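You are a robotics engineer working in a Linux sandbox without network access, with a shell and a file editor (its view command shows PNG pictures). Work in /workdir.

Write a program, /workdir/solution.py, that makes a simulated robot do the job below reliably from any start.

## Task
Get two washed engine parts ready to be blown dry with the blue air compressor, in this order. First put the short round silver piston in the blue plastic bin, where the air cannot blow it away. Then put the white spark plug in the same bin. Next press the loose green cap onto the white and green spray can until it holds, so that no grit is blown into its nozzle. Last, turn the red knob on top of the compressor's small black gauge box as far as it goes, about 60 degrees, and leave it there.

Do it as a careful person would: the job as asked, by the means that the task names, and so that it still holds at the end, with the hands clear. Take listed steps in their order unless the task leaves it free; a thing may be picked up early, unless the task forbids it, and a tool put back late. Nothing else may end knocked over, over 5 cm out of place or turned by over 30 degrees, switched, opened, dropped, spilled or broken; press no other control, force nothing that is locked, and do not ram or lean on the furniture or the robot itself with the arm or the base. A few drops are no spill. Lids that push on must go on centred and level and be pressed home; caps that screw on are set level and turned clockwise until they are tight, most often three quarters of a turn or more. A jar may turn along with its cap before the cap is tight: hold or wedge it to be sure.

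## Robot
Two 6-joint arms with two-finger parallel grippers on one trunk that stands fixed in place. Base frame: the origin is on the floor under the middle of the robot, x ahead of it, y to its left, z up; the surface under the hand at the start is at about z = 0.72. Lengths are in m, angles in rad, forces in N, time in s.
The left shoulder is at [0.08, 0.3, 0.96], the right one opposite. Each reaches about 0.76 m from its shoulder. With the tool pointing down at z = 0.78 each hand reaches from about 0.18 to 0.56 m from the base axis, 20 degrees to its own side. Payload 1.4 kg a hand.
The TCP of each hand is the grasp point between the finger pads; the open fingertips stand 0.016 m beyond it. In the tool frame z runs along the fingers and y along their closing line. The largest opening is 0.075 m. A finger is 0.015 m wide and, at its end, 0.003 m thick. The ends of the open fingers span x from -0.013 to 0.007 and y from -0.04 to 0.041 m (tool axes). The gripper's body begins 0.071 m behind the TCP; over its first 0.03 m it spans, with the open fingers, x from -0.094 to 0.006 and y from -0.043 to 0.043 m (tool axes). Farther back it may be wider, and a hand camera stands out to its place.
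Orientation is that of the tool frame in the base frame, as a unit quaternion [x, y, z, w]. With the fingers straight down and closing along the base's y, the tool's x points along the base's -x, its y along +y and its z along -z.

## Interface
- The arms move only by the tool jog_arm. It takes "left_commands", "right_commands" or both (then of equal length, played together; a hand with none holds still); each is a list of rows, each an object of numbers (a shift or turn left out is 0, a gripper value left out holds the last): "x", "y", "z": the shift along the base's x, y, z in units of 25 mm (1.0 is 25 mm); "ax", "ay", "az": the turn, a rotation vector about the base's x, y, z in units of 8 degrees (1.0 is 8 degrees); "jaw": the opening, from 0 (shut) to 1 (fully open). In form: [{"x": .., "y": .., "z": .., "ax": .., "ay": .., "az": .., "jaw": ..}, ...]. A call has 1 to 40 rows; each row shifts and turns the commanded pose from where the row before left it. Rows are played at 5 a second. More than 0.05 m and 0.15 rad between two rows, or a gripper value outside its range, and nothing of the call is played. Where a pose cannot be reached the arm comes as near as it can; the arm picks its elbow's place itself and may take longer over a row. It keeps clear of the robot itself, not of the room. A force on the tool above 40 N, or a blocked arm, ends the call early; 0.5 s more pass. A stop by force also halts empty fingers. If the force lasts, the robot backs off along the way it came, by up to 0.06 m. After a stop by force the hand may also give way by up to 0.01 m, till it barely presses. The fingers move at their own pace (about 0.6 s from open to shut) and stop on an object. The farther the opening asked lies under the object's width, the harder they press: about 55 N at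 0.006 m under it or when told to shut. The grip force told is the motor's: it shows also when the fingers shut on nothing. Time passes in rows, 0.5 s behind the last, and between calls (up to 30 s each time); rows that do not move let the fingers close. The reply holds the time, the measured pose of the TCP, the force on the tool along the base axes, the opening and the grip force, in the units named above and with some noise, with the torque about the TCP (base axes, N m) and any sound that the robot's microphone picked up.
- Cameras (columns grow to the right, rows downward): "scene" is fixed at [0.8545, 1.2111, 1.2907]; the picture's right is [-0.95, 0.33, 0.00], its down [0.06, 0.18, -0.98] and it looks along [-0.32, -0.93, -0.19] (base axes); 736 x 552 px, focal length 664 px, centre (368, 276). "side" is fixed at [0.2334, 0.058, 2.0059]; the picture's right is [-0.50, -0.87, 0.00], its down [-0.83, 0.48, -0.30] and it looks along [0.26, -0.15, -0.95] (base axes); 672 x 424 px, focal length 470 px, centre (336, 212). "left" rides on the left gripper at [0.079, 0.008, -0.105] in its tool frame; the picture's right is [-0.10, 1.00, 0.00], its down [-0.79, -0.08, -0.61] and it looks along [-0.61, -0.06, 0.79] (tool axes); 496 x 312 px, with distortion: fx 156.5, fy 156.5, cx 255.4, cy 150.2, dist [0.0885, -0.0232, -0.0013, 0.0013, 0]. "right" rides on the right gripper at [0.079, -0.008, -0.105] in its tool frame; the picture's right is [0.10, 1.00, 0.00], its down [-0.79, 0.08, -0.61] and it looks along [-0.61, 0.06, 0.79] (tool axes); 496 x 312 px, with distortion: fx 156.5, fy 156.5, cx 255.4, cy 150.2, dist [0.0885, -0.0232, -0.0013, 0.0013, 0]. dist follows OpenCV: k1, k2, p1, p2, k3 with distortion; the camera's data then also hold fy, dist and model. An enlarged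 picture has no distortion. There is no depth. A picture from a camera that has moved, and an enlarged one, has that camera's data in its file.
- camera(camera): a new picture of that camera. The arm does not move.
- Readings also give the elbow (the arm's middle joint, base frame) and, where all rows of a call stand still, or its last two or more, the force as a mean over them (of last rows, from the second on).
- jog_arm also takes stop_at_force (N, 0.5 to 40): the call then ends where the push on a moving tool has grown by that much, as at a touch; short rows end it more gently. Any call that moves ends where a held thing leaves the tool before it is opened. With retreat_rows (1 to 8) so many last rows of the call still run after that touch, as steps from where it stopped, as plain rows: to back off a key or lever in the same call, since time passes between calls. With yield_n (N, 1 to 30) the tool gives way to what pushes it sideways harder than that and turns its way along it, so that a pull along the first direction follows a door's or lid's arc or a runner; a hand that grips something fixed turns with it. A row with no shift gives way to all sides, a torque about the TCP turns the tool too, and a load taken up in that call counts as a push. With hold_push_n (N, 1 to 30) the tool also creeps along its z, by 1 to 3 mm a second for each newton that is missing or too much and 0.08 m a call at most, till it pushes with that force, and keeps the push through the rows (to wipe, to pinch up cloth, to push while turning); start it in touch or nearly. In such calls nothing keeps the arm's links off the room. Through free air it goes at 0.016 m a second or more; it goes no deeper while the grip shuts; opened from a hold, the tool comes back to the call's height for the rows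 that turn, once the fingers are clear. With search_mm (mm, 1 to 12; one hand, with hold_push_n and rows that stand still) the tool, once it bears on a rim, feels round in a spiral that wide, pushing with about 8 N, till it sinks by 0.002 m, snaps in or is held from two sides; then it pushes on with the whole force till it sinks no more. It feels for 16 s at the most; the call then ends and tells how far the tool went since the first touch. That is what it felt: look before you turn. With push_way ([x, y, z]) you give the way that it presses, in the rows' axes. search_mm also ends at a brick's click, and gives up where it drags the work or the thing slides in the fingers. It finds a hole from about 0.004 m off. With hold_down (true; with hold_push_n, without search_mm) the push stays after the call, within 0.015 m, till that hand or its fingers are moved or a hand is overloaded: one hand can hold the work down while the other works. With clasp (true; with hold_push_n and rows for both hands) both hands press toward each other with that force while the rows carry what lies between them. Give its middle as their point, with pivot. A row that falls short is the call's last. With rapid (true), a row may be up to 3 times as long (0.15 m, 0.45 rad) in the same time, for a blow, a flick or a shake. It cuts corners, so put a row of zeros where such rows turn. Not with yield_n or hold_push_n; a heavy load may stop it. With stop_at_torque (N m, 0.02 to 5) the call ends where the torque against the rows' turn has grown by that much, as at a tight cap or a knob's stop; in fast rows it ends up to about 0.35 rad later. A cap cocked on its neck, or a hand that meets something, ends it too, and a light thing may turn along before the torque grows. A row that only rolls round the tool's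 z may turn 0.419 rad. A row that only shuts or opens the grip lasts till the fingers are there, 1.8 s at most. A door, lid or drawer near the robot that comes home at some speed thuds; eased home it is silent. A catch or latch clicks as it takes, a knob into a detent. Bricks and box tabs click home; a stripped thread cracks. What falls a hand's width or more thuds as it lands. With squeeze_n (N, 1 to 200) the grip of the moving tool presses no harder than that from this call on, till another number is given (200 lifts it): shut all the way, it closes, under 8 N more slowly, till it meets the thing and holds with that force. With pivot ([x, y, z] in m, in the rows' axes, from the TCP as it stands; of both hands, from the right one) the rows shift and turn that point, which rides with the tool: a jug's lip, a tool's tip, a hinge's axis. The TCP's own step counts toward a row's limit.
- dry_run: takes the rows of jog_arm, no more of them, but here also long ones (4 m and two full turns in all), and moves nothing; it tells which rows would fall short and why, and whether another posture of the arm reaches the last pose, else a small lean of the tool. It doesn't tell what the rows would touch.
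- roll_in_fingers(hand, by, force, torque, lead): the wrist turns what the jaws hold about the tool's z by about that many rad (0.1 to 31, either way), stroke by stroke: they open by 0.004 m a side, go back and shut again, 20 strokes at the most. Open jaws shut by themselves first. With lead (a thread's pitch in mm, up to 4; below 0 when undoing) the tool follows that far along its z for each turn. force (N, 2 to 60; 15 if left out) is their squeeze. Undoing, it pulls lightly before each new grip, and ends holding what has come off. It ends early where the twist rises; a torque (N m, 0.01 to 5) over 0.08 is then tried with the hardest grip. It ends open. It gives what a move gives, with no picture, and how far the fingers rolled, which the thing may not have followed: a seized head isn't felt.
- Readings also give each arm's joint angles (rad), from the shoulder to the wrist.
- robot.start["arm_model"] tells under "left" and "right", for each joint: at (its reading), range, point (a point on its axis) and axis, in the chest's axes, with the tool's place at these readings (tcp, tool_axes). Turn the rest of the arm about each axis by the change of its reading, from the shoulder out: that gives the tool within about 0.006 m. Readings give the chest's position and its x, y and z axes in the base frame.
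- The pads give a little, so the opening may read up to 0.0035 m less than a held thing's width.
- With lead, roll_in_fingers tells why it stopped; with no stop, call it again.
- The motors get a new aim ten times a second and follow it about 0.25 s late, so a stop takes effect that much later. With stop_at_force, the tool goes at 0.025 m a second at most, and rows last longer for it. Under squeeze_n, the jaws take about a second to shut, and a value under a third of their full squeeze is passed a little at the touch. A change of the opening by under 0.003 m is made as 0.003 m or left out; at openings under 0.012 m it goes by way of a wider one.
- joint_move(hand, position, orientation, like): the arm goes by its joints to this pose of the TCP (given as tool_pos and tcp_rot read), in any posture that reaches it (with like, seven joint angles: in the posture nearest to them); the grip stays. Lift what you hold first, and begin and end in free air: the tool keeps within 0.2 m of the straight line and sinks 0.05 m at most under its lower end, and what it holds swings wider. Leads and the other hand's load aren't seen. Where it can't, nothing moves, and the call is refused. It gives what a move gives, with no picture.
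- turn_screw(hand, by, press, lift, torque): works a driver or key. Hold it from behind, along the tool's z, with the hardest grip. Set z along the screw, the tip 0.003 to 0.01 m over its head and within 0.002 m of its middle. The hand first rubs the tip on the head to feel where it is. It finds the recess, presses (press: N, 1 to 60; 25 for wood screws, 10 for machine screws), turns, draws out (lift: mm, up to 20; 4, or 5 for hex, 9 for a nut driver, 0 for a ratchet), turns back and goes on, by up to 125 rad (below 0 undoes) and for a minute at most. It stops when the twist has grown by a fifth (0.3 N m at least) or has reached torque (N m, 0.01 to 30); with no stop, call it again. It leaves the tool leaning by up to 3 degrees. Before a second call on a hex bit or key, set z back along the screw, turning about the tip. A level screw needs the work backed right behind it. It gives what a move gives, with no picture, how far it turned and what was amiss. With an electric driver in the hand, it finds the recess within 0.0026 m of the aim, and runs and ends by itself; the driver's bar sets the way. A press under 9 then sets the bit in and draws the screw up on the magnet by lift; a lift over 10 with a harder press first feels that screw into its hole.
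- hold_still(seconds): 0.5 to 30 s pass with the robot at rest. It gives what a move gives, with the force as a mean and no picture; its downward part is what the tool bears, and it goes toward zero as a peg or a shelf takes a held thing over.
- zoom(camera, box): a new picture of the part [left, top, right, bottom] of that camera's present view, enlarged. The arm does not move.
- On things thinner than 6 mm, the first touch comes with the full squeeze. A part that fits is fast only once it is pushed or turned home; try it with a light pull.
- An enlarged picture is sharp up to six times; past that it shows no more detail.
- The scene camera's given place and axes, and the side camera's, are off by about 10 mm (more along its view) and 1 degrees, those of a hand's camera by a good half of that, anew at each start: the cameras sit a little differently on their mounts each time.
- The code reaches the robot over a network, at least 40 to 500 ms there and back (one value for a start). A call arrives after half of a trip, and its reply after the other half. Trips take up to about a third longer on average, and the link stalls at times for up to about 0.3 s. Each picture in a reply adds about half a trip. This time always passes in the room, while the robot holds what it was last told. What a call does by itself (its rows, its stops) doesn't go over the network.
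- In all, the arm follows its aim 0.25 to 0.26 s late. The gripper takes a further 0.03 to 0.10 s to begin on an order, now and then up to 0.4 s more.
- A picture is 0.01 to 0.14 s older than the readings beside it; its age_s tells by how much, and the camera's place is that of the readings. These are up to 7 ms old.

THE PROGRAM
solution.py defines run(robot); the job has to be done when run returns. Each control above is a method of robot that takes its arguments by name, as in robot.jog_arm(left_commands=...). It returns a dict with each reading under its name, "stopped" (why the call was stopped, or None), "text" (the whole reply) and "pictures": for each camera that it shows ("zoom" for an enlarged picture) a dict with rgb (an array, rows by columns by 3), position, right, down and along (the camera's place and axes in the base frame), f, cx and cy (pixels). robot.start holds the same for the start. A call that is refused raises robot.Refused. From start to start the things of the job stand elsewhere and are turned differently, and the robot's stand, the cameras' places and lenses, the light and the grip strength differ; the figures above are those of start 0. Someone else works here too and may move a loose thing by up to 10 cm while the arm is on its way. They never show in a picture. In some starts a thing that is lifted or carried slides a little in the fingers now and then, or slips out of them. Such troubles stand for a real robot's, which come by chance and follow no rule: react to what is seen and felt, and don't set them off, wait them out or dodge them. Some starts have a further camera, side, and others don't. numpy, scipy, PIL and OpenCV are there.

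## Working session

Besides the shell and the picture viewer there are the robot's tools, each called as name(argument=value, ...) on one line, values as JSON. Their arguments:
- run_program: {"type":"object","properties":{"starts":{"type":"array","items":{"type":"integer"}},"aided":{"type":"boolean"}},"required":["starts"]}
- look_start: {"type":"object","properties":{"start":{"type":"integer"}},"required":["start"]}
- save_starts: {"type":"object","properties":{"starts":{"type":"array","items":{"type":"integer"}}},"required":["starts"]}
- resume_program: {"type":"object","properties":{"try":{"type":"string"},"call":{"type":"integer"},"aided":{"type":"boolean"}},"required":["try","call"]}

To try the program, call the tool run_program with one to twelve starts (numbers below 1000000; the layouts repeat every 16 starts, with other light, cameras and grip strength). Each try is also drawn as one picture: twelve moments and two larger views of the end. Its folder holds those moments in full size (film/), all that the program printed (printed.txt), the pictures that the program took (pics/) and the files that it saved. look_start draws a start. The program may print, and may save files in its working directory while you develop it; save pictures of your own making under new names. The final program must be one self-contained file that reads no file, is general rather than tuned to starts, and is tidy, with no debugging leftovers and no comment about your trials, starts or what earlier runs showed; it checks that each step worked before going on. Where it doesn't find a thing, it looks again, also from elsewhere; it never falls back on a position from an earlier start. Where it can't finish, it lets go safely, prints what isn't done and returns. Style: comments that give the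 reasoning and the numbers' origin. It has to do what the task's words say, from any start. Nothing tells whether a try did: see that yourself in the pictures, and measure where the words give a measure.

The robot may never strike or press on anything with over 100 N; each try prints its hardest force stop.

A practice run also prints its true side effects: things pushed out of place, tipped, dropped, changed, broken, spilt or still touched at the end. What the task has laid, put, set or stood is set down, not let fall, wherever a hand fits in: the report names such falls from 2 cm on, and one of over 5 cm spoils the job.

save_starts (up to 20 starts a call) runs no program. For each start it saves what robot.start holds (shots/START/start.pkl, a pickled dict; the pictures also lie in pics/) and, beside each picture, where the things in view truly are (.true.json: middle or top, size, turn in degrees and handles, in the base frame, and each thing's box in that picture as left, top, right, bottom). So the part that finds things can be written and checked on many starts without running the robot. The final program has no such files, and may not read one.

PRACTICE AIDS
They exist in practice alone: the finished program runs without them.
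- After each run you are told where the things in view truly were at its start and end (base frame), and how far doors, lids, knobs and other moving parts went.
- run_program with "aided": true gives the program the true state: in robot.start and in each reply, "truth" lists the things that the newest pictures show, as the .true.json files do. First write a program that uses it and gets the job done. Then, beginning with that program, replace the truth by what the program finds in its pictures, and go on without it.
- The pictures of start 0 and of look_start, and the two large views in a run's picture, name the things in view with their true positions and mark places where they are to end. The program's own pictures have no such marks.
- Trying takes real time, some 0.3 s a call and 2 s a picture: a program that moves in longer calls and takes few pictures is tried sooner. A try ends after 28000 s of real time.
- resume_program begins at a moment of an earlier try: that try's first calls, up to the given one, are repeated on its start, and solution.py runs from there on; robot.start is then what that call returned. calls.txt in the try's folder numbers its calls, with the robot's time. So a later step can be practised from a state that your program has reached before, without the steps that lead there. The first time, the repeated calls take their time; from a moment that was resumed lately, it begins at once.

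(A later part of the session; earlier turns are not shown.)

```bash
cd /workdir; cat src/g_job.py
```

```text
# ---------------------------------------------------------------- the job

# Poses (x, y, z, heading, lean, bank) from which the left hand surveys the bench. They lie well
# over anything on it and put each wrist joint through much of its range, as calibration needs.
SURVEY = [(.38, .42, .97, 0, 5, 0), (.47, .45, .98, -40, 15, 5), (.54, .34, .98, -70, 10, 25), (.50, .30, .96, 35, 15, -20),
          (.42, .26, 1.02, -10, 10, 0), (.57, .22, 1.0, -30, 35, 0), (.52, .16, 1.0, 35, 30, 0), (.45, .11, .98, -75, 10, 10),
          (.32, .12, 1.0, -15, 5, 0), (.34, .24, 1.1, -35, 45, 0), (.40, .14, 1.16, -70, 65, 0), (.52, .2, 1.14, -70, 55, 30)]
WORK_AREA = (0.2, -0.22), (0.8, 0.62)            # the part of the bench that the left arm can reach
LOOSE = 'bin', 'can', 'cap', 'piston', 'plug'    # big before small: what is found hides what lies behind it
KNOB_HEIGHT = BENCH + 0.406
ASIDE = np.array([0.7, 0.1, 1.7, 1.1, 0, 0])     # the left arm's joints when it is out of the way
PLACE = {'piston': 'bin', 'plug': 'bin', 'cap': 'can'}
SQUEEZE = {'piston': 30, 'plug': 30, 'cap': 15}  # N; the thin cap gives under more


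def others(things, *names):
    return {name: pose for name, pose in things.items() if name not in names}


def middle(name, pose):
    return pose[0] + pose[1] @ np.add(*SHAPES[name][1:]) / 2


def go(arm, things, q, within=0.01, upright=None):
    space = Space(arm, things, arm.opening, arm.load)
    arm.follow(space.route(arm.q, q, upright), space, within)


def station(arm):
    """A picture for calibration, with the part enlarged that lies ahead of the fingers."""
    arm.play([], rest=1)
    whole = arm.look()
    return whole, arm.look(np.tile(whole.size, 2) * (0.25, 0, 0.75, 0.5))


def calibrated(arm, things, stations, point):
    """Calibrates an arm, with more pictures of a point on the bench till it is sure; gives the views."""
    for _ in range(4):
        if len(stations) >= 9:
            spots = level(arm.cal, *calibrate(arm.cal, stations))
            if spots >= 40 and arm.cal.doubt[12:].max() < 0.004:
                return [arm.cal.place(view) for pair in stations for view in pair]
        for _ in range(max(3, 9 - len(stations))):
            go(arm, things, viewpoint(arm, things, None, point, -1, [whole.q for whole, _ in stations], 0.94))
            stations.append(station(arm))
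    raise Failed('the %s hand could not be calibrated' % arm.side)


class Job:
    def __init__(self, robot):
        self.left, self.right = Arm(robot, 'left'), Arm(robot, 'right')
        self.left.other, self.right.other = self.right, self.left
        self.things = {}     # where everything stands, in the left arm's frame
        self.held = None     # name and pose in the hand of what the left hand holds
        self.askew = False   # whether the cap lies on the can so that it would not snap
        self.changes = 0     # counts the things found moved; a plan is good while it stays the same

    # ------------------------------------------------------------ knowing where things are

    def survey(self):
        arm, stations = self.left, []
        position, R = arm.pose
        arm.follow(arm.line((np.r_[position[:2], max(position[2], 0.96)], R)), within=0.01)
        for *position, heading, lean, bank in SURVEY:
            q = arm.cal.readings_for((np.array(position), attitude(*np.radians([heading, lean, bank]))))
            arm.follow(np.linspace(arm.q, q, 8), within=0.01)
            stations.append(station(arm))
        views = calibrated(arm, {}, stations, np.array([0.45, 0.3, BENCH]))
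        arm.margin = 0.0
        for name in LOOSE:
            shade(views, self.things)
            self.things[name] = best_of(name, views, *WORK_AREA)
        # What lies farther out than the job's things has not been looked at, so the hands keep out.
        self.things['beyond'] = X * (max(pose[0][0] for pose in self.things.values()) + 0.14), np.eye(3)
        # The survey sees the knob only from afar, so it takes closer looks to place the compressor.
        knob, earlier = search('knob', views, (0.3, -0.45), (0.8, 0.05), KNOB_HEIGHT), []
        while len(earlier) < 2 or not fits('knob', knob, views[-4:]):
            if len(earlier) == 5:
                raise Failed("the compressor's knob was not found")
            self.things['compressor'] = knob[0], np.eye(3)
            earlier.append(viewpoint(arm, self.things, 'compressor', knob[0], 0.02, earlier))
            go(arm, self.things, earlier[-1])
            views += arm.look_at(knob[0], 0.06)
            shade(views, {})
            knob = search('knob', views, knob[0][:2] - 0.08, knob[0][:2] + 0.08, KNOB_HEIGHT)
        self.things['compressor'] = knob[0], np.eye(3)

    def in_bin(self, name):
        local = compose(inverse(self.things['bin']), self.things[name])[0]
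        return name != 'bin' and (np.abs(local[:2]) < BIN_HALF).all()

    def sighted(self, name, views):
        """A thing's pose if these views show it about where it was, else None."""
        shade(views, others(self.things, name, 'beyond'))
        old = self.things[name]
        axis = old[1][:, 2]
        # Seen nearly end on, the plug shows where it lies only from side to side.
        end_on = name == 'plug' and abs(unit(views[0].pose[0] - old[0]) @ axis) > 0.7
        pose = refined(name, old, views, [np.cross(Z, axis)] if end_on else [X, Y], [Z] if name == 'bin' or abs(axis[2]) < 0.7 else ())
        return pose if fits(name, pose, views) else None

    def update(self, name, views, thorough=False, area=None):
        """Sets a thing's pose by these views, searching round it if need be. Tells whether it showed."""
        old, pose = self.things[name], self.sighted(name, views)
        if pose is None or thorough:
            area = area or (old[0][:2] - 0.13, old[0][:2] + 0.13)  # someone may have moved it by 0.1 m
            found = [best_of(name, views, *area)]
            if name == 'cap' and old[0][2] > BENCH + CAN_SEAT:
                found.append(search(name, views, *area, old[0][2]))
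            for rival in found:
                if fits(name, rival, views, True) and (
                        pose is None or sum(fit(name, rival, views, 0.5)) > sum(fit(name, pose, views, 0.5)) + 0.15):
                    pose = rival
        if pose is None:
            return False
        self.things[name] = pose
        turn = np.linalg.norm(old[1][:, 2] - pose[1][:, 2]) + 2 * (name == 'bin') * np.linalg.norm(old[1] - pose[1])
        self.changes += bool(np.linalg.norm(pose[0] - old[0]) > 0.012 or turn > 0.2)
        return True

    def look(self, name, thorough=False):
        """Looks at a thing from where the hand is, and checks that what else is in full view is still there."""
        views = self.left.look_at(middle(name, self.things[name]), 0.015 + 0.5 * np.ptp(SHAPES[name][1:], axis=0).max())
        for other in LOOSE:
            if other != name and other in self.things and not self.in_bin(other):
                shade(views, others(self.things, other, 'beyond'))
                if shown(other, self.things[other], views[0]) > 0.7 and self.sighted(other, views) is None:
                    self.update(other, views)
        return self.update(name, views, thorough)

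    def find(self, name):
        """Gets a good look at a thing from above: from several sides if need be, then all over the bench."""
        arm, earlier = self.left, []
        for attempt in range(7):
            if attempt == 4:
                views = []
                for *position, heading, lean, bank in SURVEY:
                    go(arm, self.things, arm.cal.readings_for((np.array(position), attitude(*np.radians([heading, lean, bank])))))
                    views += station(arm)
                self.update(name, views, True, WORK_AREA)
            earlier.append(viewpoint(arm, self.things, name, middle(name, self.things[name]), 0.035, earlier[-2:]))
            go(arm, self.things, earlier[-1])
            changes = self.changes
            if self.look(name, True):
                if self.changes == changes:
                    return
                earlier = []
        raise Failed('the %s was not found' % name)

    # ------------------------------------------------------------ carrying

    def target(self, name):
        if name == 'cap':
            return onto_can(self.things)
        pose = compose(self.left.pose, self.held[1]) if self.held else self.things[name]
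        return into_bin(self.things, name, at_rest(name, pose, BENCH)[1] if name == 'piston' else LYING)

    def transfer(self, name):
        return Transfer(self.left, self.things, name, self.target(name), self.held and self.held[1])

    def best_way(self, name):
        transfer = self.transfer(name)
        if name == 'piston':
            return leaving_room(transfer, Transfer(self.left, others(self.things, name), 'plug', into_bin(self.things, 'plug', LYING)))
        return transfer.choices((0.02, 0.02, 1.0), 60 if name == 'plug' else 20)[0][0]

    def take(self, name):
        """Grasps a thing and lifts it off. Gives the way to set it down, or None if it has to begin anew."""
        arm = self.left
        x, changes = self.best_way(name), self.changes
        transfer = self.transfer(name)
        arm.play([], rest=1, jaw=openings(name)[0], squeeze_n=200)
        go(arm, self.things, arm.cal.readings_for(raised(transfer.plan(x).grasp, transfer.lift)), 0.002)
        if not self.look(name) or self.changes != changes:
            return None
        plan = self.transfer(name).plan(x)
        arm.settle(arm.cal.readings_for(raised(plan.grasp, transfer.lift)), 0.002)
        arm.follow(arm.line(plan.grasp), within=0.0015, pace=0.01)
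        arm.play([], rest=2, jaw=0, squeeze_n=SQUEEZE[name])
        # The pads give by up to 3.5 mm; the plug is 10 to 18.5 mm thick.
        least, most = (0.006, 0.021) if name == 'plug' else 2 * ROUND[name][0] + np.array([-0.007, 0.003])
        if not least < arm.width < most:
            self.let_go(name, transfer.lift)
            return None
        position, R = compose(inverse(arm.pose), compose(plan.grasp, plan.held))
        self.held = name, (position * (1, 0, 1), R)  # the fingers have centred it
        arm.load, arm.least_width = placed(self.held[1], transfer.body), least
        del self.things[name]
        self.askew = False
        arm.follow(arm.line(raised(arm.pose, 0.015)), within=0.01, pace=0.01)
        return x

    def put(self, name, x):
        """Carries the held thing to its place and sets it down."""
        arm, held = self.left, self.held[1]
        upright = None if name == 'plug' or abs(compose(arm.pose, held)[1][2, 2]) < 0.7 else held[1][:, 2]
        for _ in range(4):
            # Once in the bin the camera sees only its wall, so the last look is from over the rim.
            transfer, changes = self.transfer(name), self.changes
            release = transfer.plan(x).release
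            if name == 'cap':
                go(arm, self.things, arm.cal.readings_for(raised(release, transfer.target.hover)), 0.003, upright)
            else:
                go(arm, self.things, nearest(arm, self.things, raised(release, 0.15)), 0.01, upright)
            if self.look(PLACE[name]) and self.changes == changes:
                break
            self.find(PLACE[name])
            x = self.best_way(name)
        transfer = self.transfer(name)
        self.set_down(transfer.plan(x), transfer.target, upright)

    def set_down(self, plan, target, upright=None):
        arm, name = self.left, self.held[0]
        go(arm, self.things, arm.cal.readings_for(raised(plan.release, target.hover)), 0.002, upright)
        # The last correction is made just short of the touch: after it, it would only build up a push.
        arm.follow(arm.line(raised(plan.release, 0.02 if target.onto else 0.008)), within=0.0015, pace=0.008)
        arm.follow(arm.line(raised(plan.release, 0.001)), within=None, pace=0.008)
        arm.ease()
        self.things[name] = at_rest(name, plan.thing, target.level)
        self.let_go(name, 0.025 if name == 'plug' else 0.05)

    def let_go(self, name, rise):
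        arm = self.left
        self.held = arm.load = None
        arm.play([], rest=2, jaw=openings(name)[1], squeeze_n=200)
        arm.follow(arm.line(raised(arm.pose, rise)), within=0.004, pace=0.008)

    def carry(self, name, arrived):
        """Takes a thing to its place, again if it is lost on the way, till it is seen to have arrived."""
        for _ in range(8):
            try:
                if self.held:
                    self.find(PLACE[name])
                    self.put(name, self.best_way(name))
                self.find(name)
                if arrived():
                    return
                x = self.take(name)
                if x is not None:
                    self.put(name, x)
            except Slipped:
                pose = compose(self.left.pose, self.held[1])
                self.things[name] = at_rest(name, pose, BENCH)
                self.let_go(name, 0.03)
            except Blocked as trouble:
                print('With the %s, %s; it is tried again.' % (name, trouble))
        raise Failed('the %s did not get to its place' % name)

    # ------------------------------------------------------------ the cap

    def on_can(self):
        off = self.things['cap'][0] - self.things['can'][0]
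        return np.linalg.norm(off[:2]) < 0.01 and off[2] > CAN_SEAT and not self.askew

    def cap_can(self):
        arm, since = self.left, len(self.left.sounds)
        for _ in range(5):
            self.carry('cap', self.on_can)
            # The cap sinks by only 1 mm as it takes, so the proof is its snap.
            if any('snap' in sound for sound in arm.sounds[since:]):
                return
            self.askew = self.press() and not any('snap' in sound for sound in arm.sounds[since:])
        raise Failed('the cap did not snap on')

    def press(self):
        """Presses on the middle of the cap with the fingertips, harder by degrees, till it snaps.

        Tells whether it came to pressing: it does not if the cap is no longer where it was."""
        arm, tip = self.left, np.array([0.008, 0, 0.016])  # with the hand leaning, this corner touches
        arm.play([], rest=1, jaw=0.012)
        space = Space(arm, others(self.things, 'can', 'cap'), arm.opening)

        def touching(x, height=0.0):
            R = attitude(x[..., 0], x[..., 1])
            return self.things['cap'][0] + (ROUND['cap'][1] + height) * Z - R @ tip, R

        def quick(x):
            q = np.array([arm.cal.readings_for(touching(x, h)) for h in (0, 0.02)])
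            return joint_cost(q).sum(0) + ((x[:, 1] - 0.2) / 0.2) ** 2 + (q[0, :, 4] / 0.1) ** 2 + q[0, :, 5] ** 2

        x = cheapest(lambda x: quick(x) + cramp_cost(space.gaps(arm.cal.readings_for(touching(x))).min(-1)),
                     (-np.pi, 0.2), (np.pi, 1.0), quick, rounds=8)[0][0]
        changes = self.changes
        go(arm, self.things, arm.cal.readings_for(touching(x, 0.02)), 0.002)
        if not self.look('cap') or self.changes != changes:
            return False
        arm.follow(arm.line(touching(x, 0.004)), within=0.002, pace=0.006)
        arm.run([arm.cal.readings_for(touching(x, -0.003))], rest=2)
        # Just aiming deeper would push sideways, too, and tip the can: the wrist is much softer
        # across the tool than along it. So each joint is wound up by its share of a plumb force.
        start, touch, since = arm.aim, compose(arm.pose, (tip, np.eye(3)))[0], len(arm.sounds)
        newton = -jacobian(arm.side, arm.q, tip)[2] / STIFFNESS
        for force in range(4, 36, 4):  # a push fit takes up to about 25 N
            stopped = arm.play(np.linspace(arm.aim, start + force * newton, 4)[1:], rest=2)
            drift = np.linalg.norm(compose(arm.pose, (tip, np.eye(3)))[0] - touch)
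            if stopped or drift > 0.009 or any('snap' in sound for sound in arm.sounds[since:]):
                break
        if not stopped:
            arm.play(np.linspace(arm.aim, start, 7)[1:], rest=1)
        arm.follow(arm.line(touching(x, 0.03)), within=0.005, pace=0.01)
        return True

    # ------------------------------------------------------------ the knob

    def turn_knob(self):
        """The right hand takes the knob by its round foot and swings about it, stroke by stroke."""
        arm, things = self.right, dict(self.things)
        go(self.left, things, ASIDE)
        # The hand may start within 1 cm of the tank, so it first backs straight off.
        position, R = arm.pose
        back = np.clip(arm.line((position - 0.05 * X, R)), np.minimum(Q_LOW, arm.q), np.maximum(Q_HIGH, arm.q))
        arm.follow(back, within=0.01, pace=0.01)
        calibrated(arm, things, [], (things['bin'][0] + things['can'][0]) / 2 + (0, 0.05, 0.03))
        arm.play([], rest=1, jaw=0.05)
        first, turned = self.see_knob(things), 0.0
        arm.margin = 0.0
        # A light grip slips at the knob's stop and so cannot force it; a stiff knob gets a firmer one.
        for squeeze in (15, 15, 20, 30, 45, 60):
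            swung, before = self.stroke(things, squeeze), turned
            turned = (first - self.see_knob(things) + 1) % np.pi - 1
            # It is at its stop if it has come about 60 degrees and has not kept up with the hand.
            if turned > np.radians(52) and turned - before < swung - np.radians(10):
                return
        raise Failed('the knob went only %.0f degrees' % np.degrees(turned))

    def see_knob(self, things):
        """Looks at the knob from two sides or more, sets its place and gives the angle of its ridge."""
        arm, earlier, views = self.right, [], []
        for _ in range(5):
            place = things['compressor'][0]
            earlier.append(viewpoint(arm, things, None if 'knob' not in things else 'knob', place + 0.03 * Z, 0, earlier))
            go(arm, things, earlier[-1])
            views += arm.look_at(place, 0.05)
            shade(views, {})
            knob = search('knob', views, place[:2] - 0.06, place[:2] + 0.06, place[2])
            knob = refined('knob', knob, views, np.eye(3), [Z], 0.008)
            if len(earlier) > 1 and fits('knob', knob, views):
                things['knob'], things['compressor'] = knob, (knob[0], np.eye(3))
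                return np.arctan2(knob[1][1, 0], knob[1][0, 0])
        raise Failed('the right hand did not find the knob')

    def stroke(self, things, squeeze):
        """One clockwise swing about the knob; gives how far the hand went while it held it."""
        arm = self.right

        def gripping(heading, height=0.0):
            # The knob is too high to be taken from above. Leaning by 66 degrees, the fingertips'
            # lower corners go 9 mm past its axis and 3.5 mm over the gauge box.
            R = attitude(heading, 1.15)
            corner = things['knob'][0] + about(2, heading) @ (0.009, 0, height - 0.0085)
            return arm.cal.readings_for((corner - R @ (0.008, 0, 0.016), R))

        headings = np.radians(np.arange(30, -60, -2.0))
        gaps = Space(arm, others(things, 'knob'), arm.opening).gaps(gripping(headings))[..., FINGERS:].min((1, 2))
        free = (gaps > 0.018) & (beyond_range(gripping(headings)) + beyond_range(gripping(headings, 0.03)) == 0)
        headings = headings[free][:22]
        if len(headings) < 8:
            raise Failed('there is no room to turn the knob')
        # Looks from both ends of the swing place the knob best for this posture of the arm.
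        views = []
        for heading in headings[[-1, 0]]:
            go(arm, things, gripping(heading, 0.03), 0.003)
            views += arm.look_at(things['knob'][0], 0.04)
        shade(views, {})
        knob = refined('knob', things['knob'], views, np.eye(3), [Z], 0.01)
        if fits('knob', knob, views):
            things['knob'] = knob
        arm.follow(np.linspace(arm.q, gripping(headings[0]), 4), within=0.002, pace=0.01)
        arm.play([], rest=2, jaw=0, squeeze_n=squeeze)
        start = arm.pose[1]
        if 0.02 < arm.width < 0.032:  # the foot is 28 mm across
            path = gripping(headings[::2])
            arm.run((arm.q + path - path[0])[1:], rest=1)
        swung = -rotvec(arm.pose[1] @ start.T)[2]
        arm.play([], rest=2, jaw=0.05, squeeze_n=200)
        arm.follow(arm.line(raised(arm.pose, 0.03)), within=0.005, pace=0.01)
        return swung

    # ------------------------------------------------------------ giving up

    def put_back(self):
        """Sets down what the left hand holds, on a free part of the bench near it."""
        name, held = self.held
        pose = compose(self.left.pose, held)
        target = Target((pose[0], np.eye(3)), (0.2, 0.2), BENCH, at_rest(name, pose, BENCH)[1], 0.3, 0.1)
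        transfer = Transfer(self.left, self.things, name, target, held)
        self.set_down(transfer.plan(transfer.choices()[0][0]), target)


def run(robot):
    job = Job(robot)
    steps = [('put the piston in the bin', lambda: job.carry('piston', lambda: job.in_bin('piston'))),
             ('put the spark plug in the bin', lambda: job.carry('plug', lambda: job.in_bin('plug'))),
             ('press the cap onto the can', job.cap_can),
             ('turn the knob', job.turn_knob)]
    try:
        job.survey()
        while steps:
            steps[0][1]()
            steps.pop(0)
        print('The job is done.')
    except (Failed, robot.Refused) as trouble:
        print('Stopped, because %s. Not done: %s.' % (trouble, '; '.join(what for what, _ in steps)))
        if job.held:
            try:
                job.put_back()
            except (Failed, robot.Refused) as trouble:
                print('It could not be set down in good order: %s.' % trouble)
```

```bash
cd /workdir; cat src/c_planning.py src/f_transfer.py
```

```text
# ---------------------------------------------------------------- planning

class Failed(Exception):
    """A step could not be done; the message says what went wrong."""


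class Blocked(Failed):
    """The arm has no clear way, or has met something on it."""


def cheapest(cost, low, high, screen, cells=None, rounds=40):
    """The cheapest points of a box and their costs, found by varying the best ones so far.

    The quick cost `screen` weeds out hopeless starts. With cell sizes for the first coordinates,
    only each cell's best point is kept, which gives a choice of different solutions."""
    rng = np.random.default_rng(0)
    low, high = np.array(low, float), np.array(high, float)
    cells = (high - low + 1e-9) / 300 if cells is None else cells
    x = rng.uniform(low, high, (30 * 50 * rounds, len(low)))
    x = x[np.argsort(screen(x))[:40 * rounds]]
    c = cost(x)
    for i in range(rounds + 1):
        order = np.argsort(c)
        firsts = np.unique(np.floor(x[order, :len(cells)] / cells), axis=0, return_index=True)[1]
        keep = order[np.sort(firsts)][:150]
        x, c = x[keep], c[keep]
        if i < rounds:
            steps = rng.normal(size=(300, len(low))) * (rng.uniform(size=(300, len(low))) < 0.5)
            steps *= (high - low) * np.exp(rng.uniform(np.log(0.005), np.log(0.15), (300, 1)))
            more = np.clip(x[(len(x) * rng.uniform(size=300) ** 2).astype(int)] + steps, low, high)
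            x, c = np.r_[x, more], np.r_[c, cost(more)]
    return x, c


class Space:
    """The room that one arm has with a given opening and load, among the things as they stand."""
    AMPLE = 0.035  # more clearance than this is of no interest

    def __init__(self, arm, things, opening, load=None, floor=BENCH):
        self.side, self.cal, self.margin, self.floor = arm.side, arm.cal, arm.margin, floor
        self.things = dict(things, stand=(np.zeros(3), np.eye(3)))
        self.spheres = np.concatenate(hand_parts(arm.side, opening))
        if load is not None:
            self.spheres = np.r_[self.spheres, load]
        centres, radii = arm_spheres(arm.other.side, arm.other.q, np.array([(-.03, 0, -.07, .1), (.088, 0, -.123, .03)]))
        self.other = centres, radii

    def distances(self, points):
        """The points' distances from each obstacle, the bench last."""
        found = [from_thing(name, pose, points, self.AMPLE + 0.045 + self.margin) for name, pose in self.things.items()]
        apart = np.full(points.shape[:-1], 1.0)
        near = np.abs(points[..., 1] - self.other[0][:, 1].mean()) < 0.3
        apart[near] = (np.linalg.norm(points[near][:, None] - self.other[0], axis=-1) - self.other[1]).min(-1)
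        return np.stack(found + [apart, points[..., 2] - self.floor], -2)

    def gaps(self, q):
        """For joint readings q: how far each sphere of the arm is from each obstacle."""
        centres, radii = arm_spheres(self.side, q + self.cal.joint_errors(q), self.spheres)
        return self.distances(self.cal.to_room(centres)) - radii - self.margin

    def clearance(self, q):
        """The least distance from any obstacle but the bench."""
        return self.gaps(q)[..., :-1, :].min((-1, -2))

    def route(self, start, goal, upright=None):
        """A smooth path of joint readings that keeps as clear as it can.

        With upright, an axis in the tool frame, that axis stays near the vertical."""
        ends = self.gaps(np.array([start, goal])).min(-1)
        if (ends[1] < np.minimum(ends[0], 0) - 0.003).any() or self.overreach(goal, [start]).max() > 0.1:
            raise Blocked('the %s arm has no room where it is to go' % self.side)
        ends = np.minimum(ends.min(0), 0.006) - 0.002
        # First guesses: straight, then ever higher over the things, then also drawn in.
        for height, inward in ((0, 0), (0.22, 0), (0.3, 0), (0.3, 0.1), (0.42, 0.1), (0.15, 0.15)):
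            path = self.relaxed(self.arch(start, goal, BENCH + height, inward), upright)
            fine = resampled(path, 4 * len(path))
            if (self.gaps(fine).min((0, 2)) > ends).all() and self.overreach(fine, path).max() < 0.06:
                return path
        raise Blocked('the %s arm has no clear way' % self.side)

    def arch(self, start, goal, height, inward):
        count = int(np.clip(travel(np.linspace(start, goal, 5)).sum() / 0.02 + 8 + 12 * (height > BENCH), 8, 44))
        t = np.linspace(0, 1, count)[:, None]
        if height <= BENCH:
            return start + (goal - start) * t
        across = np.clip(2 * t - 0.5, 0, 1)
        position, R = self.cal.tool(start + (goal - start) * across)
        raised = np.minimum(4 * np.minimum(t, 1 - t), 1)
        position = position + raised * (Z * np.maximum(height - position[:, 2:], 0)
                                        - inward * unit((position - BASE[self.side]) * (1, 1, 0)))
        path = np.clip(self.cal.readings_for((position, R)), Q_LOW, Q_HIGH)
        path[0], path[-1] = start, goal
        return path

    @staticmethod
    def overreach(q, path):
        """How far q is beyond the joints' ranges, widened to hold the path's ends."""
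        low, high = np.min([Q_LOW, path[0], path[-1]], 0), np.max([Q_HIGH, path[0], path[-1]], 0)
        return np.maximum(low - q, 0) + np.maximum(q - high, 0)

    def relaxed(self, path, upright):
        """Pulls a path taut while the obstacles push it off (damped Gauss-Newton)."""
        groups = np.arange(0, len(self.spheres) + 11, 24)

        def strain(q):
            gaps = np.minimum.reduceat(self.gaps(q), groups, -1)
            gaps[..., -1, :] += 0.015  # the bench is even and well known
            gaps = gaps.reshape(q.shape[:-1] + (-1,))
            parts = [np.maximum(self.AMPLE - gaps, 0) / 0.03 + np.maximum(0.012 - gaps, 0) / 0.002,
                     self.overreach(q, path) / 0.01]
            if upright is not None:
                parts.append((self.cal.tool(q)[1] @ upright)[..., :2] / 0.4)
            return np.concatenate(parts, -1)

        steps = np.diff(np.eye(len(path)), axis=0)
        bends = np.diff(steps, axis=0)
        stiffness = np.kron(steps.T @ steps / 0.02 ** 2 + bends.T @ bends / 0.005 ** 2, np.diag(LEVER ** 2))

        def energy(q):
            return (strain(q[1:-1]) ** 2).sum() + q.ravel() @ stiffness @ q.ravel()

        now, damping = energy(path), 1e4
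        for _ in range(40):
            e = strain(path[1:-1] + np.r_[[np.zeros(6)], 1e-3 * np.eye(6)][:, None])
            J = np.moveaxis(e[1:] - e[0], 0, -1) / 1e-3
            H = block_diag(*(np.swapaxes(J, 1, 2) @ J)) + stiffness[6:-6, 6:-6]
            slope = np.einsum('nij,ni->nj', J, e[0]).ravel() + (stiffness @ path.ravel())[6:-6]
            for _ in range(6):
                trial = path.copy()
                trial[1:-1] -= np.linalg.solve(H + damping * np.diag(np.tile(LEVER ** 2, len(J))), slope).reshape(-1, 6)
                after = energy(trial)
                if after < now:
                    break
                damping *= 5
            gain = now - after
            if gain > 0:
                path, now, damping = trial, after, damping / 3
            if gain < 0.002 * now:
                break
        return path


LEVER = np.array([0.45, 0.45, 0.4, 0.25, 0.18, 0.12])  # about how far each joint moves the hand, m/rad


def travel(path):
    """How far the farthest-moving part of the hand goes in each step of a path."""
    position, R = forward('left', path)
    corners = position[:, None] + np.array([(0, 0, .016), (-.1, 0, -.07), (.09, 0, -.12)]) @ np.swapaxes(R, 1, 2)
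    return np.linalg.norm(np.diff(corners, axis=0), axis=-1).max(-1)


def resampled(path, count, marks=None):
    """Points along a path, evenly spaced in `marks` (by default in the points' numbers)."""
    marks = np.arange(len(path)) if marks is None else marks
    return np.stack([np.interp(np.linspace(0, marks[-1], count), marks, joint) for joint in path.T], -1)


# ---------------------------------------------------------------- choosing a grasp and a set-down
# The bin's walls and the arm's short reach leave few ways to set a thing down in it, so the grasp
# is chosen together with the set-down. Costs are in units of "just worth avoiding".

def over(value, limit, scale):
    return (np.maximum(value - limit, 0) / scale) ** 2


def joint_cost(q):
    return (beyond_range(q) / 0.02) ** 2 + (beyond_range(q, 0.25) / 0.4) ** 2


def cramp_cost(gaps):
    # The hand is where it is thought to be within about 3 mm, and so are the things.
    return (over(0.022, gaps, 0.013) + over(0.009, gaps, 0.0015)).sum(-1)


def raised(pose, height):
    return pose[0] + height * Z, pose[1]


def single(poses):
    return poses[0][0], poses[1][0]


def openings(name):
    """The openings with which a thing is approached and let go."""
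    return {'plug': (0.034, 0.026), 'piston': (OPEN, 0.069), 'cap': (OPEN, OPEN)}[name]


def grasps(name, pose, x):
    """Tool poses on a round thing, with the fingers closing across its axis, and its pose in the hand.

    x holds the heading, the lean, and two numbers that are 0 for the surest grasp and 1 or -1
    for the most daring one."""
    heading, lean, u, v = x.T
    radius, half = ROUND[name]
    axis = pose[1][:, 2]
    standing = abs(axis[2]) > 0.7
    if not standing:
        along = np.arctan2(axis[1], axis[0])
        heading = along + np.pi * np.round((heading - along) / np.pi)
    if name == 'plug':
        # u moves the grasp from the hexagon toward the terminal. v banks the hand about the plug,
        # which gains room beside it. The fingertips' lower corners go right down to the bench.
        bank = 0.26 * v
        R = attitude(heading, lean, bank)
        down = -about(2, heading) @ about(0, bank) @ Z
        depth = (radius - 0.001 - 0.011 * np.abs(np.sin(bank))) / np.cos(bank)
        corner = R @ (0.0015, 0, 0.016) + R @ X * 0.0065 * np.clip(lean / 0.2, -1, 1)[:, None]
        position = pose[0] + np.outer(0.008 - 0.028 * np.abs(u), axis) + down * depth[:, None] - corner
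    else:
        # u moves the grasp up toward the thing's top, v out toward the fingers' ends.
        R = attitude(heading, lean)
        position = pose[0] + np.outer(np.abs(u) * (half - 0.009) * standing, Z) - R @ Z * (0.009 * np.abs(v) - 0.001)[:, None]
    # A round thing's frame may be turned about its axis: here so that its y is the closing line.
    thing = np.stack([np.cross(R @ Y, axis), R @ Y, axis + 0 * position], -1)
    return (position, R), compose(inverse((position, R)), (pose[0], thing))


class Target:
    """Where a thing may be let go: in a rectangle of a frame, over a level, so far tilted and so high."""

    def __init__(self, frame, half, level, rest, pitch=0.0, roll=0.0, fall=0.0, hover=0.025, onto=None):
        self.frame, self.level, self.rest, self.hover, self.onto = frame, level, rest, hover, onto
        self.low = [-half[0], -half[1], -np.pi, -pitch, -roll, 0]
        self.high = [half[0], half[1], np.pi, pitch, roll, fall]

    def poses(self, name, held, x):
        """The thing's poses, and how far its middle sinks when it is let go."""
        # Of a lying thing's two ends, the one that lay ahead in the hand stays ahead.
        ahead = np.where(held[1][..., 0, 2] > 0, -1, 1) if abs(self.rest[2, 2]) < 0.7 else 1
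        R = about(2, x[:, 2]) @ about(0, x[:, 4]) @ about(1, x[:, 3] + ahead * np.arccos(self.rest[2, 2]))
        height = below_middle(name, R) + x[:, 5]
        position = self.frame[0] * (1, 1, 0) + np.c_[x[:, :2], self.level + height] @ self.frame[1].T
        return (position, R), height - below_middle(name, self.rest)


def into_bin(things, name, rest):
    # A plug may be let go at any slant; a piston rights itself from the 14 degrees allowed here.
    slant = (0.7, 0.9) if name == 'plug' else (0.25, 0.1)
    return Target(things['bin'], np.subtract(BIN_HALF, ROUND[name][0] + 0.008), BENCH + BIN_FLOOR, rest, *slant, 0.04)


def onto_can(things):
    return Target(things['can'], (0, 0), BENCH + CAN_SEAT, UPRIGHT, hover=CAN_H + 0.012 - CAN_SEAT, onto='can')


class Transfer:
    """The ways to take a thing and let it go at a target, each given by ten numbers, and their costs."""

    def __init__(self, arm, things, name, target, held=None, avoid=()):
        self.arm, self.name, self.pose, self.target, self.held, self.avoid = arm, name, things.get(name), target, held, avoid
        others = {n: pose for n, pose in things.items() if n != name}
        self.taking = Space(arm, others, openings(name)[0])
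        others.pop(target.onto, None)
        self.setting = Space(arm, others, openings(name)[1], floor=BENCH + BIN_FLOOR)
        self.lift = 0.03 if name == 'plug' else 0.05  # the fingertips are then about 15 mm over the thing
        self.body = body_spheres(name)
        self.low, self.high = target.low + [-np.pi, -0.6, 0, -1], target.high + [np.pi, 1.0, 1, 1]

    def poses(self, x):
        grasp, held = (None, self.held) if self.held else grasps(self.name, self.pose, x[:, 6:])
        thing, fall = self.target.poses(self.name, held, x)
        return SimpleNamespace(grasp=grasp, held=held, thing=thing, fall=fall, release=compose(thing, inverse(held)))

    def stations(self, p):
        """The room and the joint readings at and over the set-down, and at and over the grasp."""
        ends = [(self.setting, p.release, self.target.hover)] + ([] if self.held else [(self.taking, p.grasp, self.lift)])
        return [(space, np.array([self.arm.cal.readings_for(raised(pose, h)) for h in (0, lift)])) for space, pose, lift in ends]

    def quick_cost(self, x):
        p = self.poses(x)
        # Falls are noted from 2 cm on and spoil the job from 5 cm on.
        cost = p.fall / 0.004 + np.minimum(over(p.fall, 0.014, 0.002), 9) + over(p.fall, 0.032, 0.002)
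        cost += (x[:, 3] ** 2 + x[:, 4] ** 2) / (0.5 if self.name == 'plug' else 0.1) ** 2
        # The calibration is best where the wrist is neither swung nor rolled far.
        cost += sum(joint_cost(q).sum(0) + (q[0, :, 4] / 0.8) ** 2 + (q[0, :, 5] / 1.6) ** 2 for _, q in self.stations(p))
        if not self.held:
            # Leaning back, the hand would hide the can behind the cap.
            cost += over(0.2, x[:, 7], 0.15) * (self.name == 'cap')
            cost += (x[:, 7] / 0.9) ** 2 + 1.5 * x[:, 8] ** 2 + (6 if self.name == 'plug' else 1.5) * x[:, 9] ** 2
            cost += sum(over(0.5, np.abs(x[:, 6] - heading), 0.25) for heading in self.avoid)
        return cost

    def cost(self, x):
        p = self.poses(x)
        load = self.setting.distances(placed_all(p.thing, self.body)) - self.body[:, 3]
        cost = self.quick_cost(x) + cramp_cost(load[:, :-1].min(-1))
        for space, q in self.stations(p):
            gaps = space.gaps(q).min(0)
            cost += cramp_cost(gaps[:, :-1].min(-1)) + over(-0.003, gaps[:, -1].min(-1), 0.001)
            cost += over(0.013, gaps[:, -1, FINGERS:].min(-1), 0.003)
        return cost

    def choices(self, cells=None, rounds=40):
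        return cheapest(self.cost, self.low, self.high, self.quick_cost, cells, rounds)

    def plan(self, x):
        p = self.poses(x[None])
        return SimpleNamespace(x=x, cost=self.cost(x[None])[0], fall=p.fall[0], release=single(p.release), thing=single(p.thing),
                               held=self.held or single(p.held), grasp=p.grasp and single(p.grasp))


def leaving_room(piston, plug):
    """The piston's way into the bin that is best together with the plug's after it."""
    (xa, costs_a), (xb, costs_b) = piston.choices((0.012, 0.012), 80), plug.choices((0.02, 0.02, 1.0), 80)
    later = plug.poses(xb)
    points = np.concatenate([placed_all(later.release, plug.setting.spheres), placed_all(later.thing, plug.body)], 1)
    radii = np.r_[plug.setting.spheres[:, 3], plug.body[:, 3]]
    for i, x in enumerate(xa):
        gaps = from_thing('piston', at_rest('piston', piston.plan(x).thing, BENCH + BIN_FLOOR), points, 0.07) - radii
        costs_a[i] += (costs_b + cramp_cost(gaps.min(-1, keepdims=True))).min()
    return xa[costs_a.argmin()]


def at_rest(name, pose, level):
    """The pose that a round thing takes on a level, from one a little over it or aslant."""
    axis = pose[1][:, 2]
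    rest = LYING if name == 'plug' or abs(axis[2]) < 0.7 else UPRIGHT if axis[2] > 0 else UPSIDE_DOWN
    return np.r_[pose[0][:2], level + below_middle(name, rest)], about(2, np.arctan2(axis[1], axis[0])) @ rest


def viewpoint(arm, things, name, point, size, earlier=(), lowest=0.92):
    """Joint readings for a clear view of a point, unlike the earlier ones in side and wrist posture."""
    space = Space(arm, things, arm.opening, arm.load)
    hiding = Space(arm, {n: pose for n, pose in things.items() if n != name}, arm.opening)
    best_way = np.array([0, -np.sin(0.4), np.cos(0.4)])  # the fingers fill the picture's lower half

    def quick(q):
        eye, R = arm.cal.camera(q, arm.mount)
        to = point - eye
        cost = joint_cost(q) + over(np.linalg.norm(unit(to) - R @ best_way, axis=1), 0.1, 0.12)
        cost += ((np.linalg.norm(to, axis=1) - 0.2) / 0.1) ** 2 + (((q - arm.q) * LEVER / 0.25) ** 2).sum(1)
        cost += over(unit(to)[:, 2], -0.75, 0.25)  # from above, an error in height matters least
        for other in earlier:
            cost += over(0.6, np.linalg.norm(unit(to) - unit(point - arm.cal.camera(other, arm.mount)[0]), axis=1), 0.25)
            cost += over(0.8, np.linalg.norm((q - other)[:, 3:], axis=1), 0.4)
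        return cost

    def cost(q):
        eye = arm.cal.camera(q, arm.mount)[0]
        gaps, t = space.gaps(q).min(-1), np.linspace(0.05, 0.95, 19)
        clear = hiding.distances(eye[:, None] + (point - eye)[:, None] * t[:, None])[:, :-1].min(1)
        return (quick(q) + over(0.045, gaps[:, :-1], 0.005).sum(1) + over(lowest - BENCH, gaps[:, -1], 0.01)
                + over(size * t + 0.005, clear, 0.012).sum(1))

    return cheapest(cost, Q_LOW, Q_HIGH, quick, rounds=14)[0][0]


def nearest(arm, things, pose):
    """Joint readings for the clear pose within reach that is most like this one."""
    space = Space(arm, things, arm.opening, arm.load)

    def quick(q):
        position, R = arm.cal.tool(q)
        return joint_cost(q) + (((position - pose[0]) / 0.025) ** 2).sum(1) + (((R - pose[1]) / 0.25) ** 2).sum((1, 2))

    return cheapest(lambda q: quick(q) + cramp_cost(space.gaps(q).min(-1) - 0.01), Q_LOW, Q_HIGH, quick, rounds=20)[0][0]


def placed_all(poses, spheres):
    return poses[0][:, None] + spheres[:, :3] @ np.swapaxes(poses[1], 1, 2)
```

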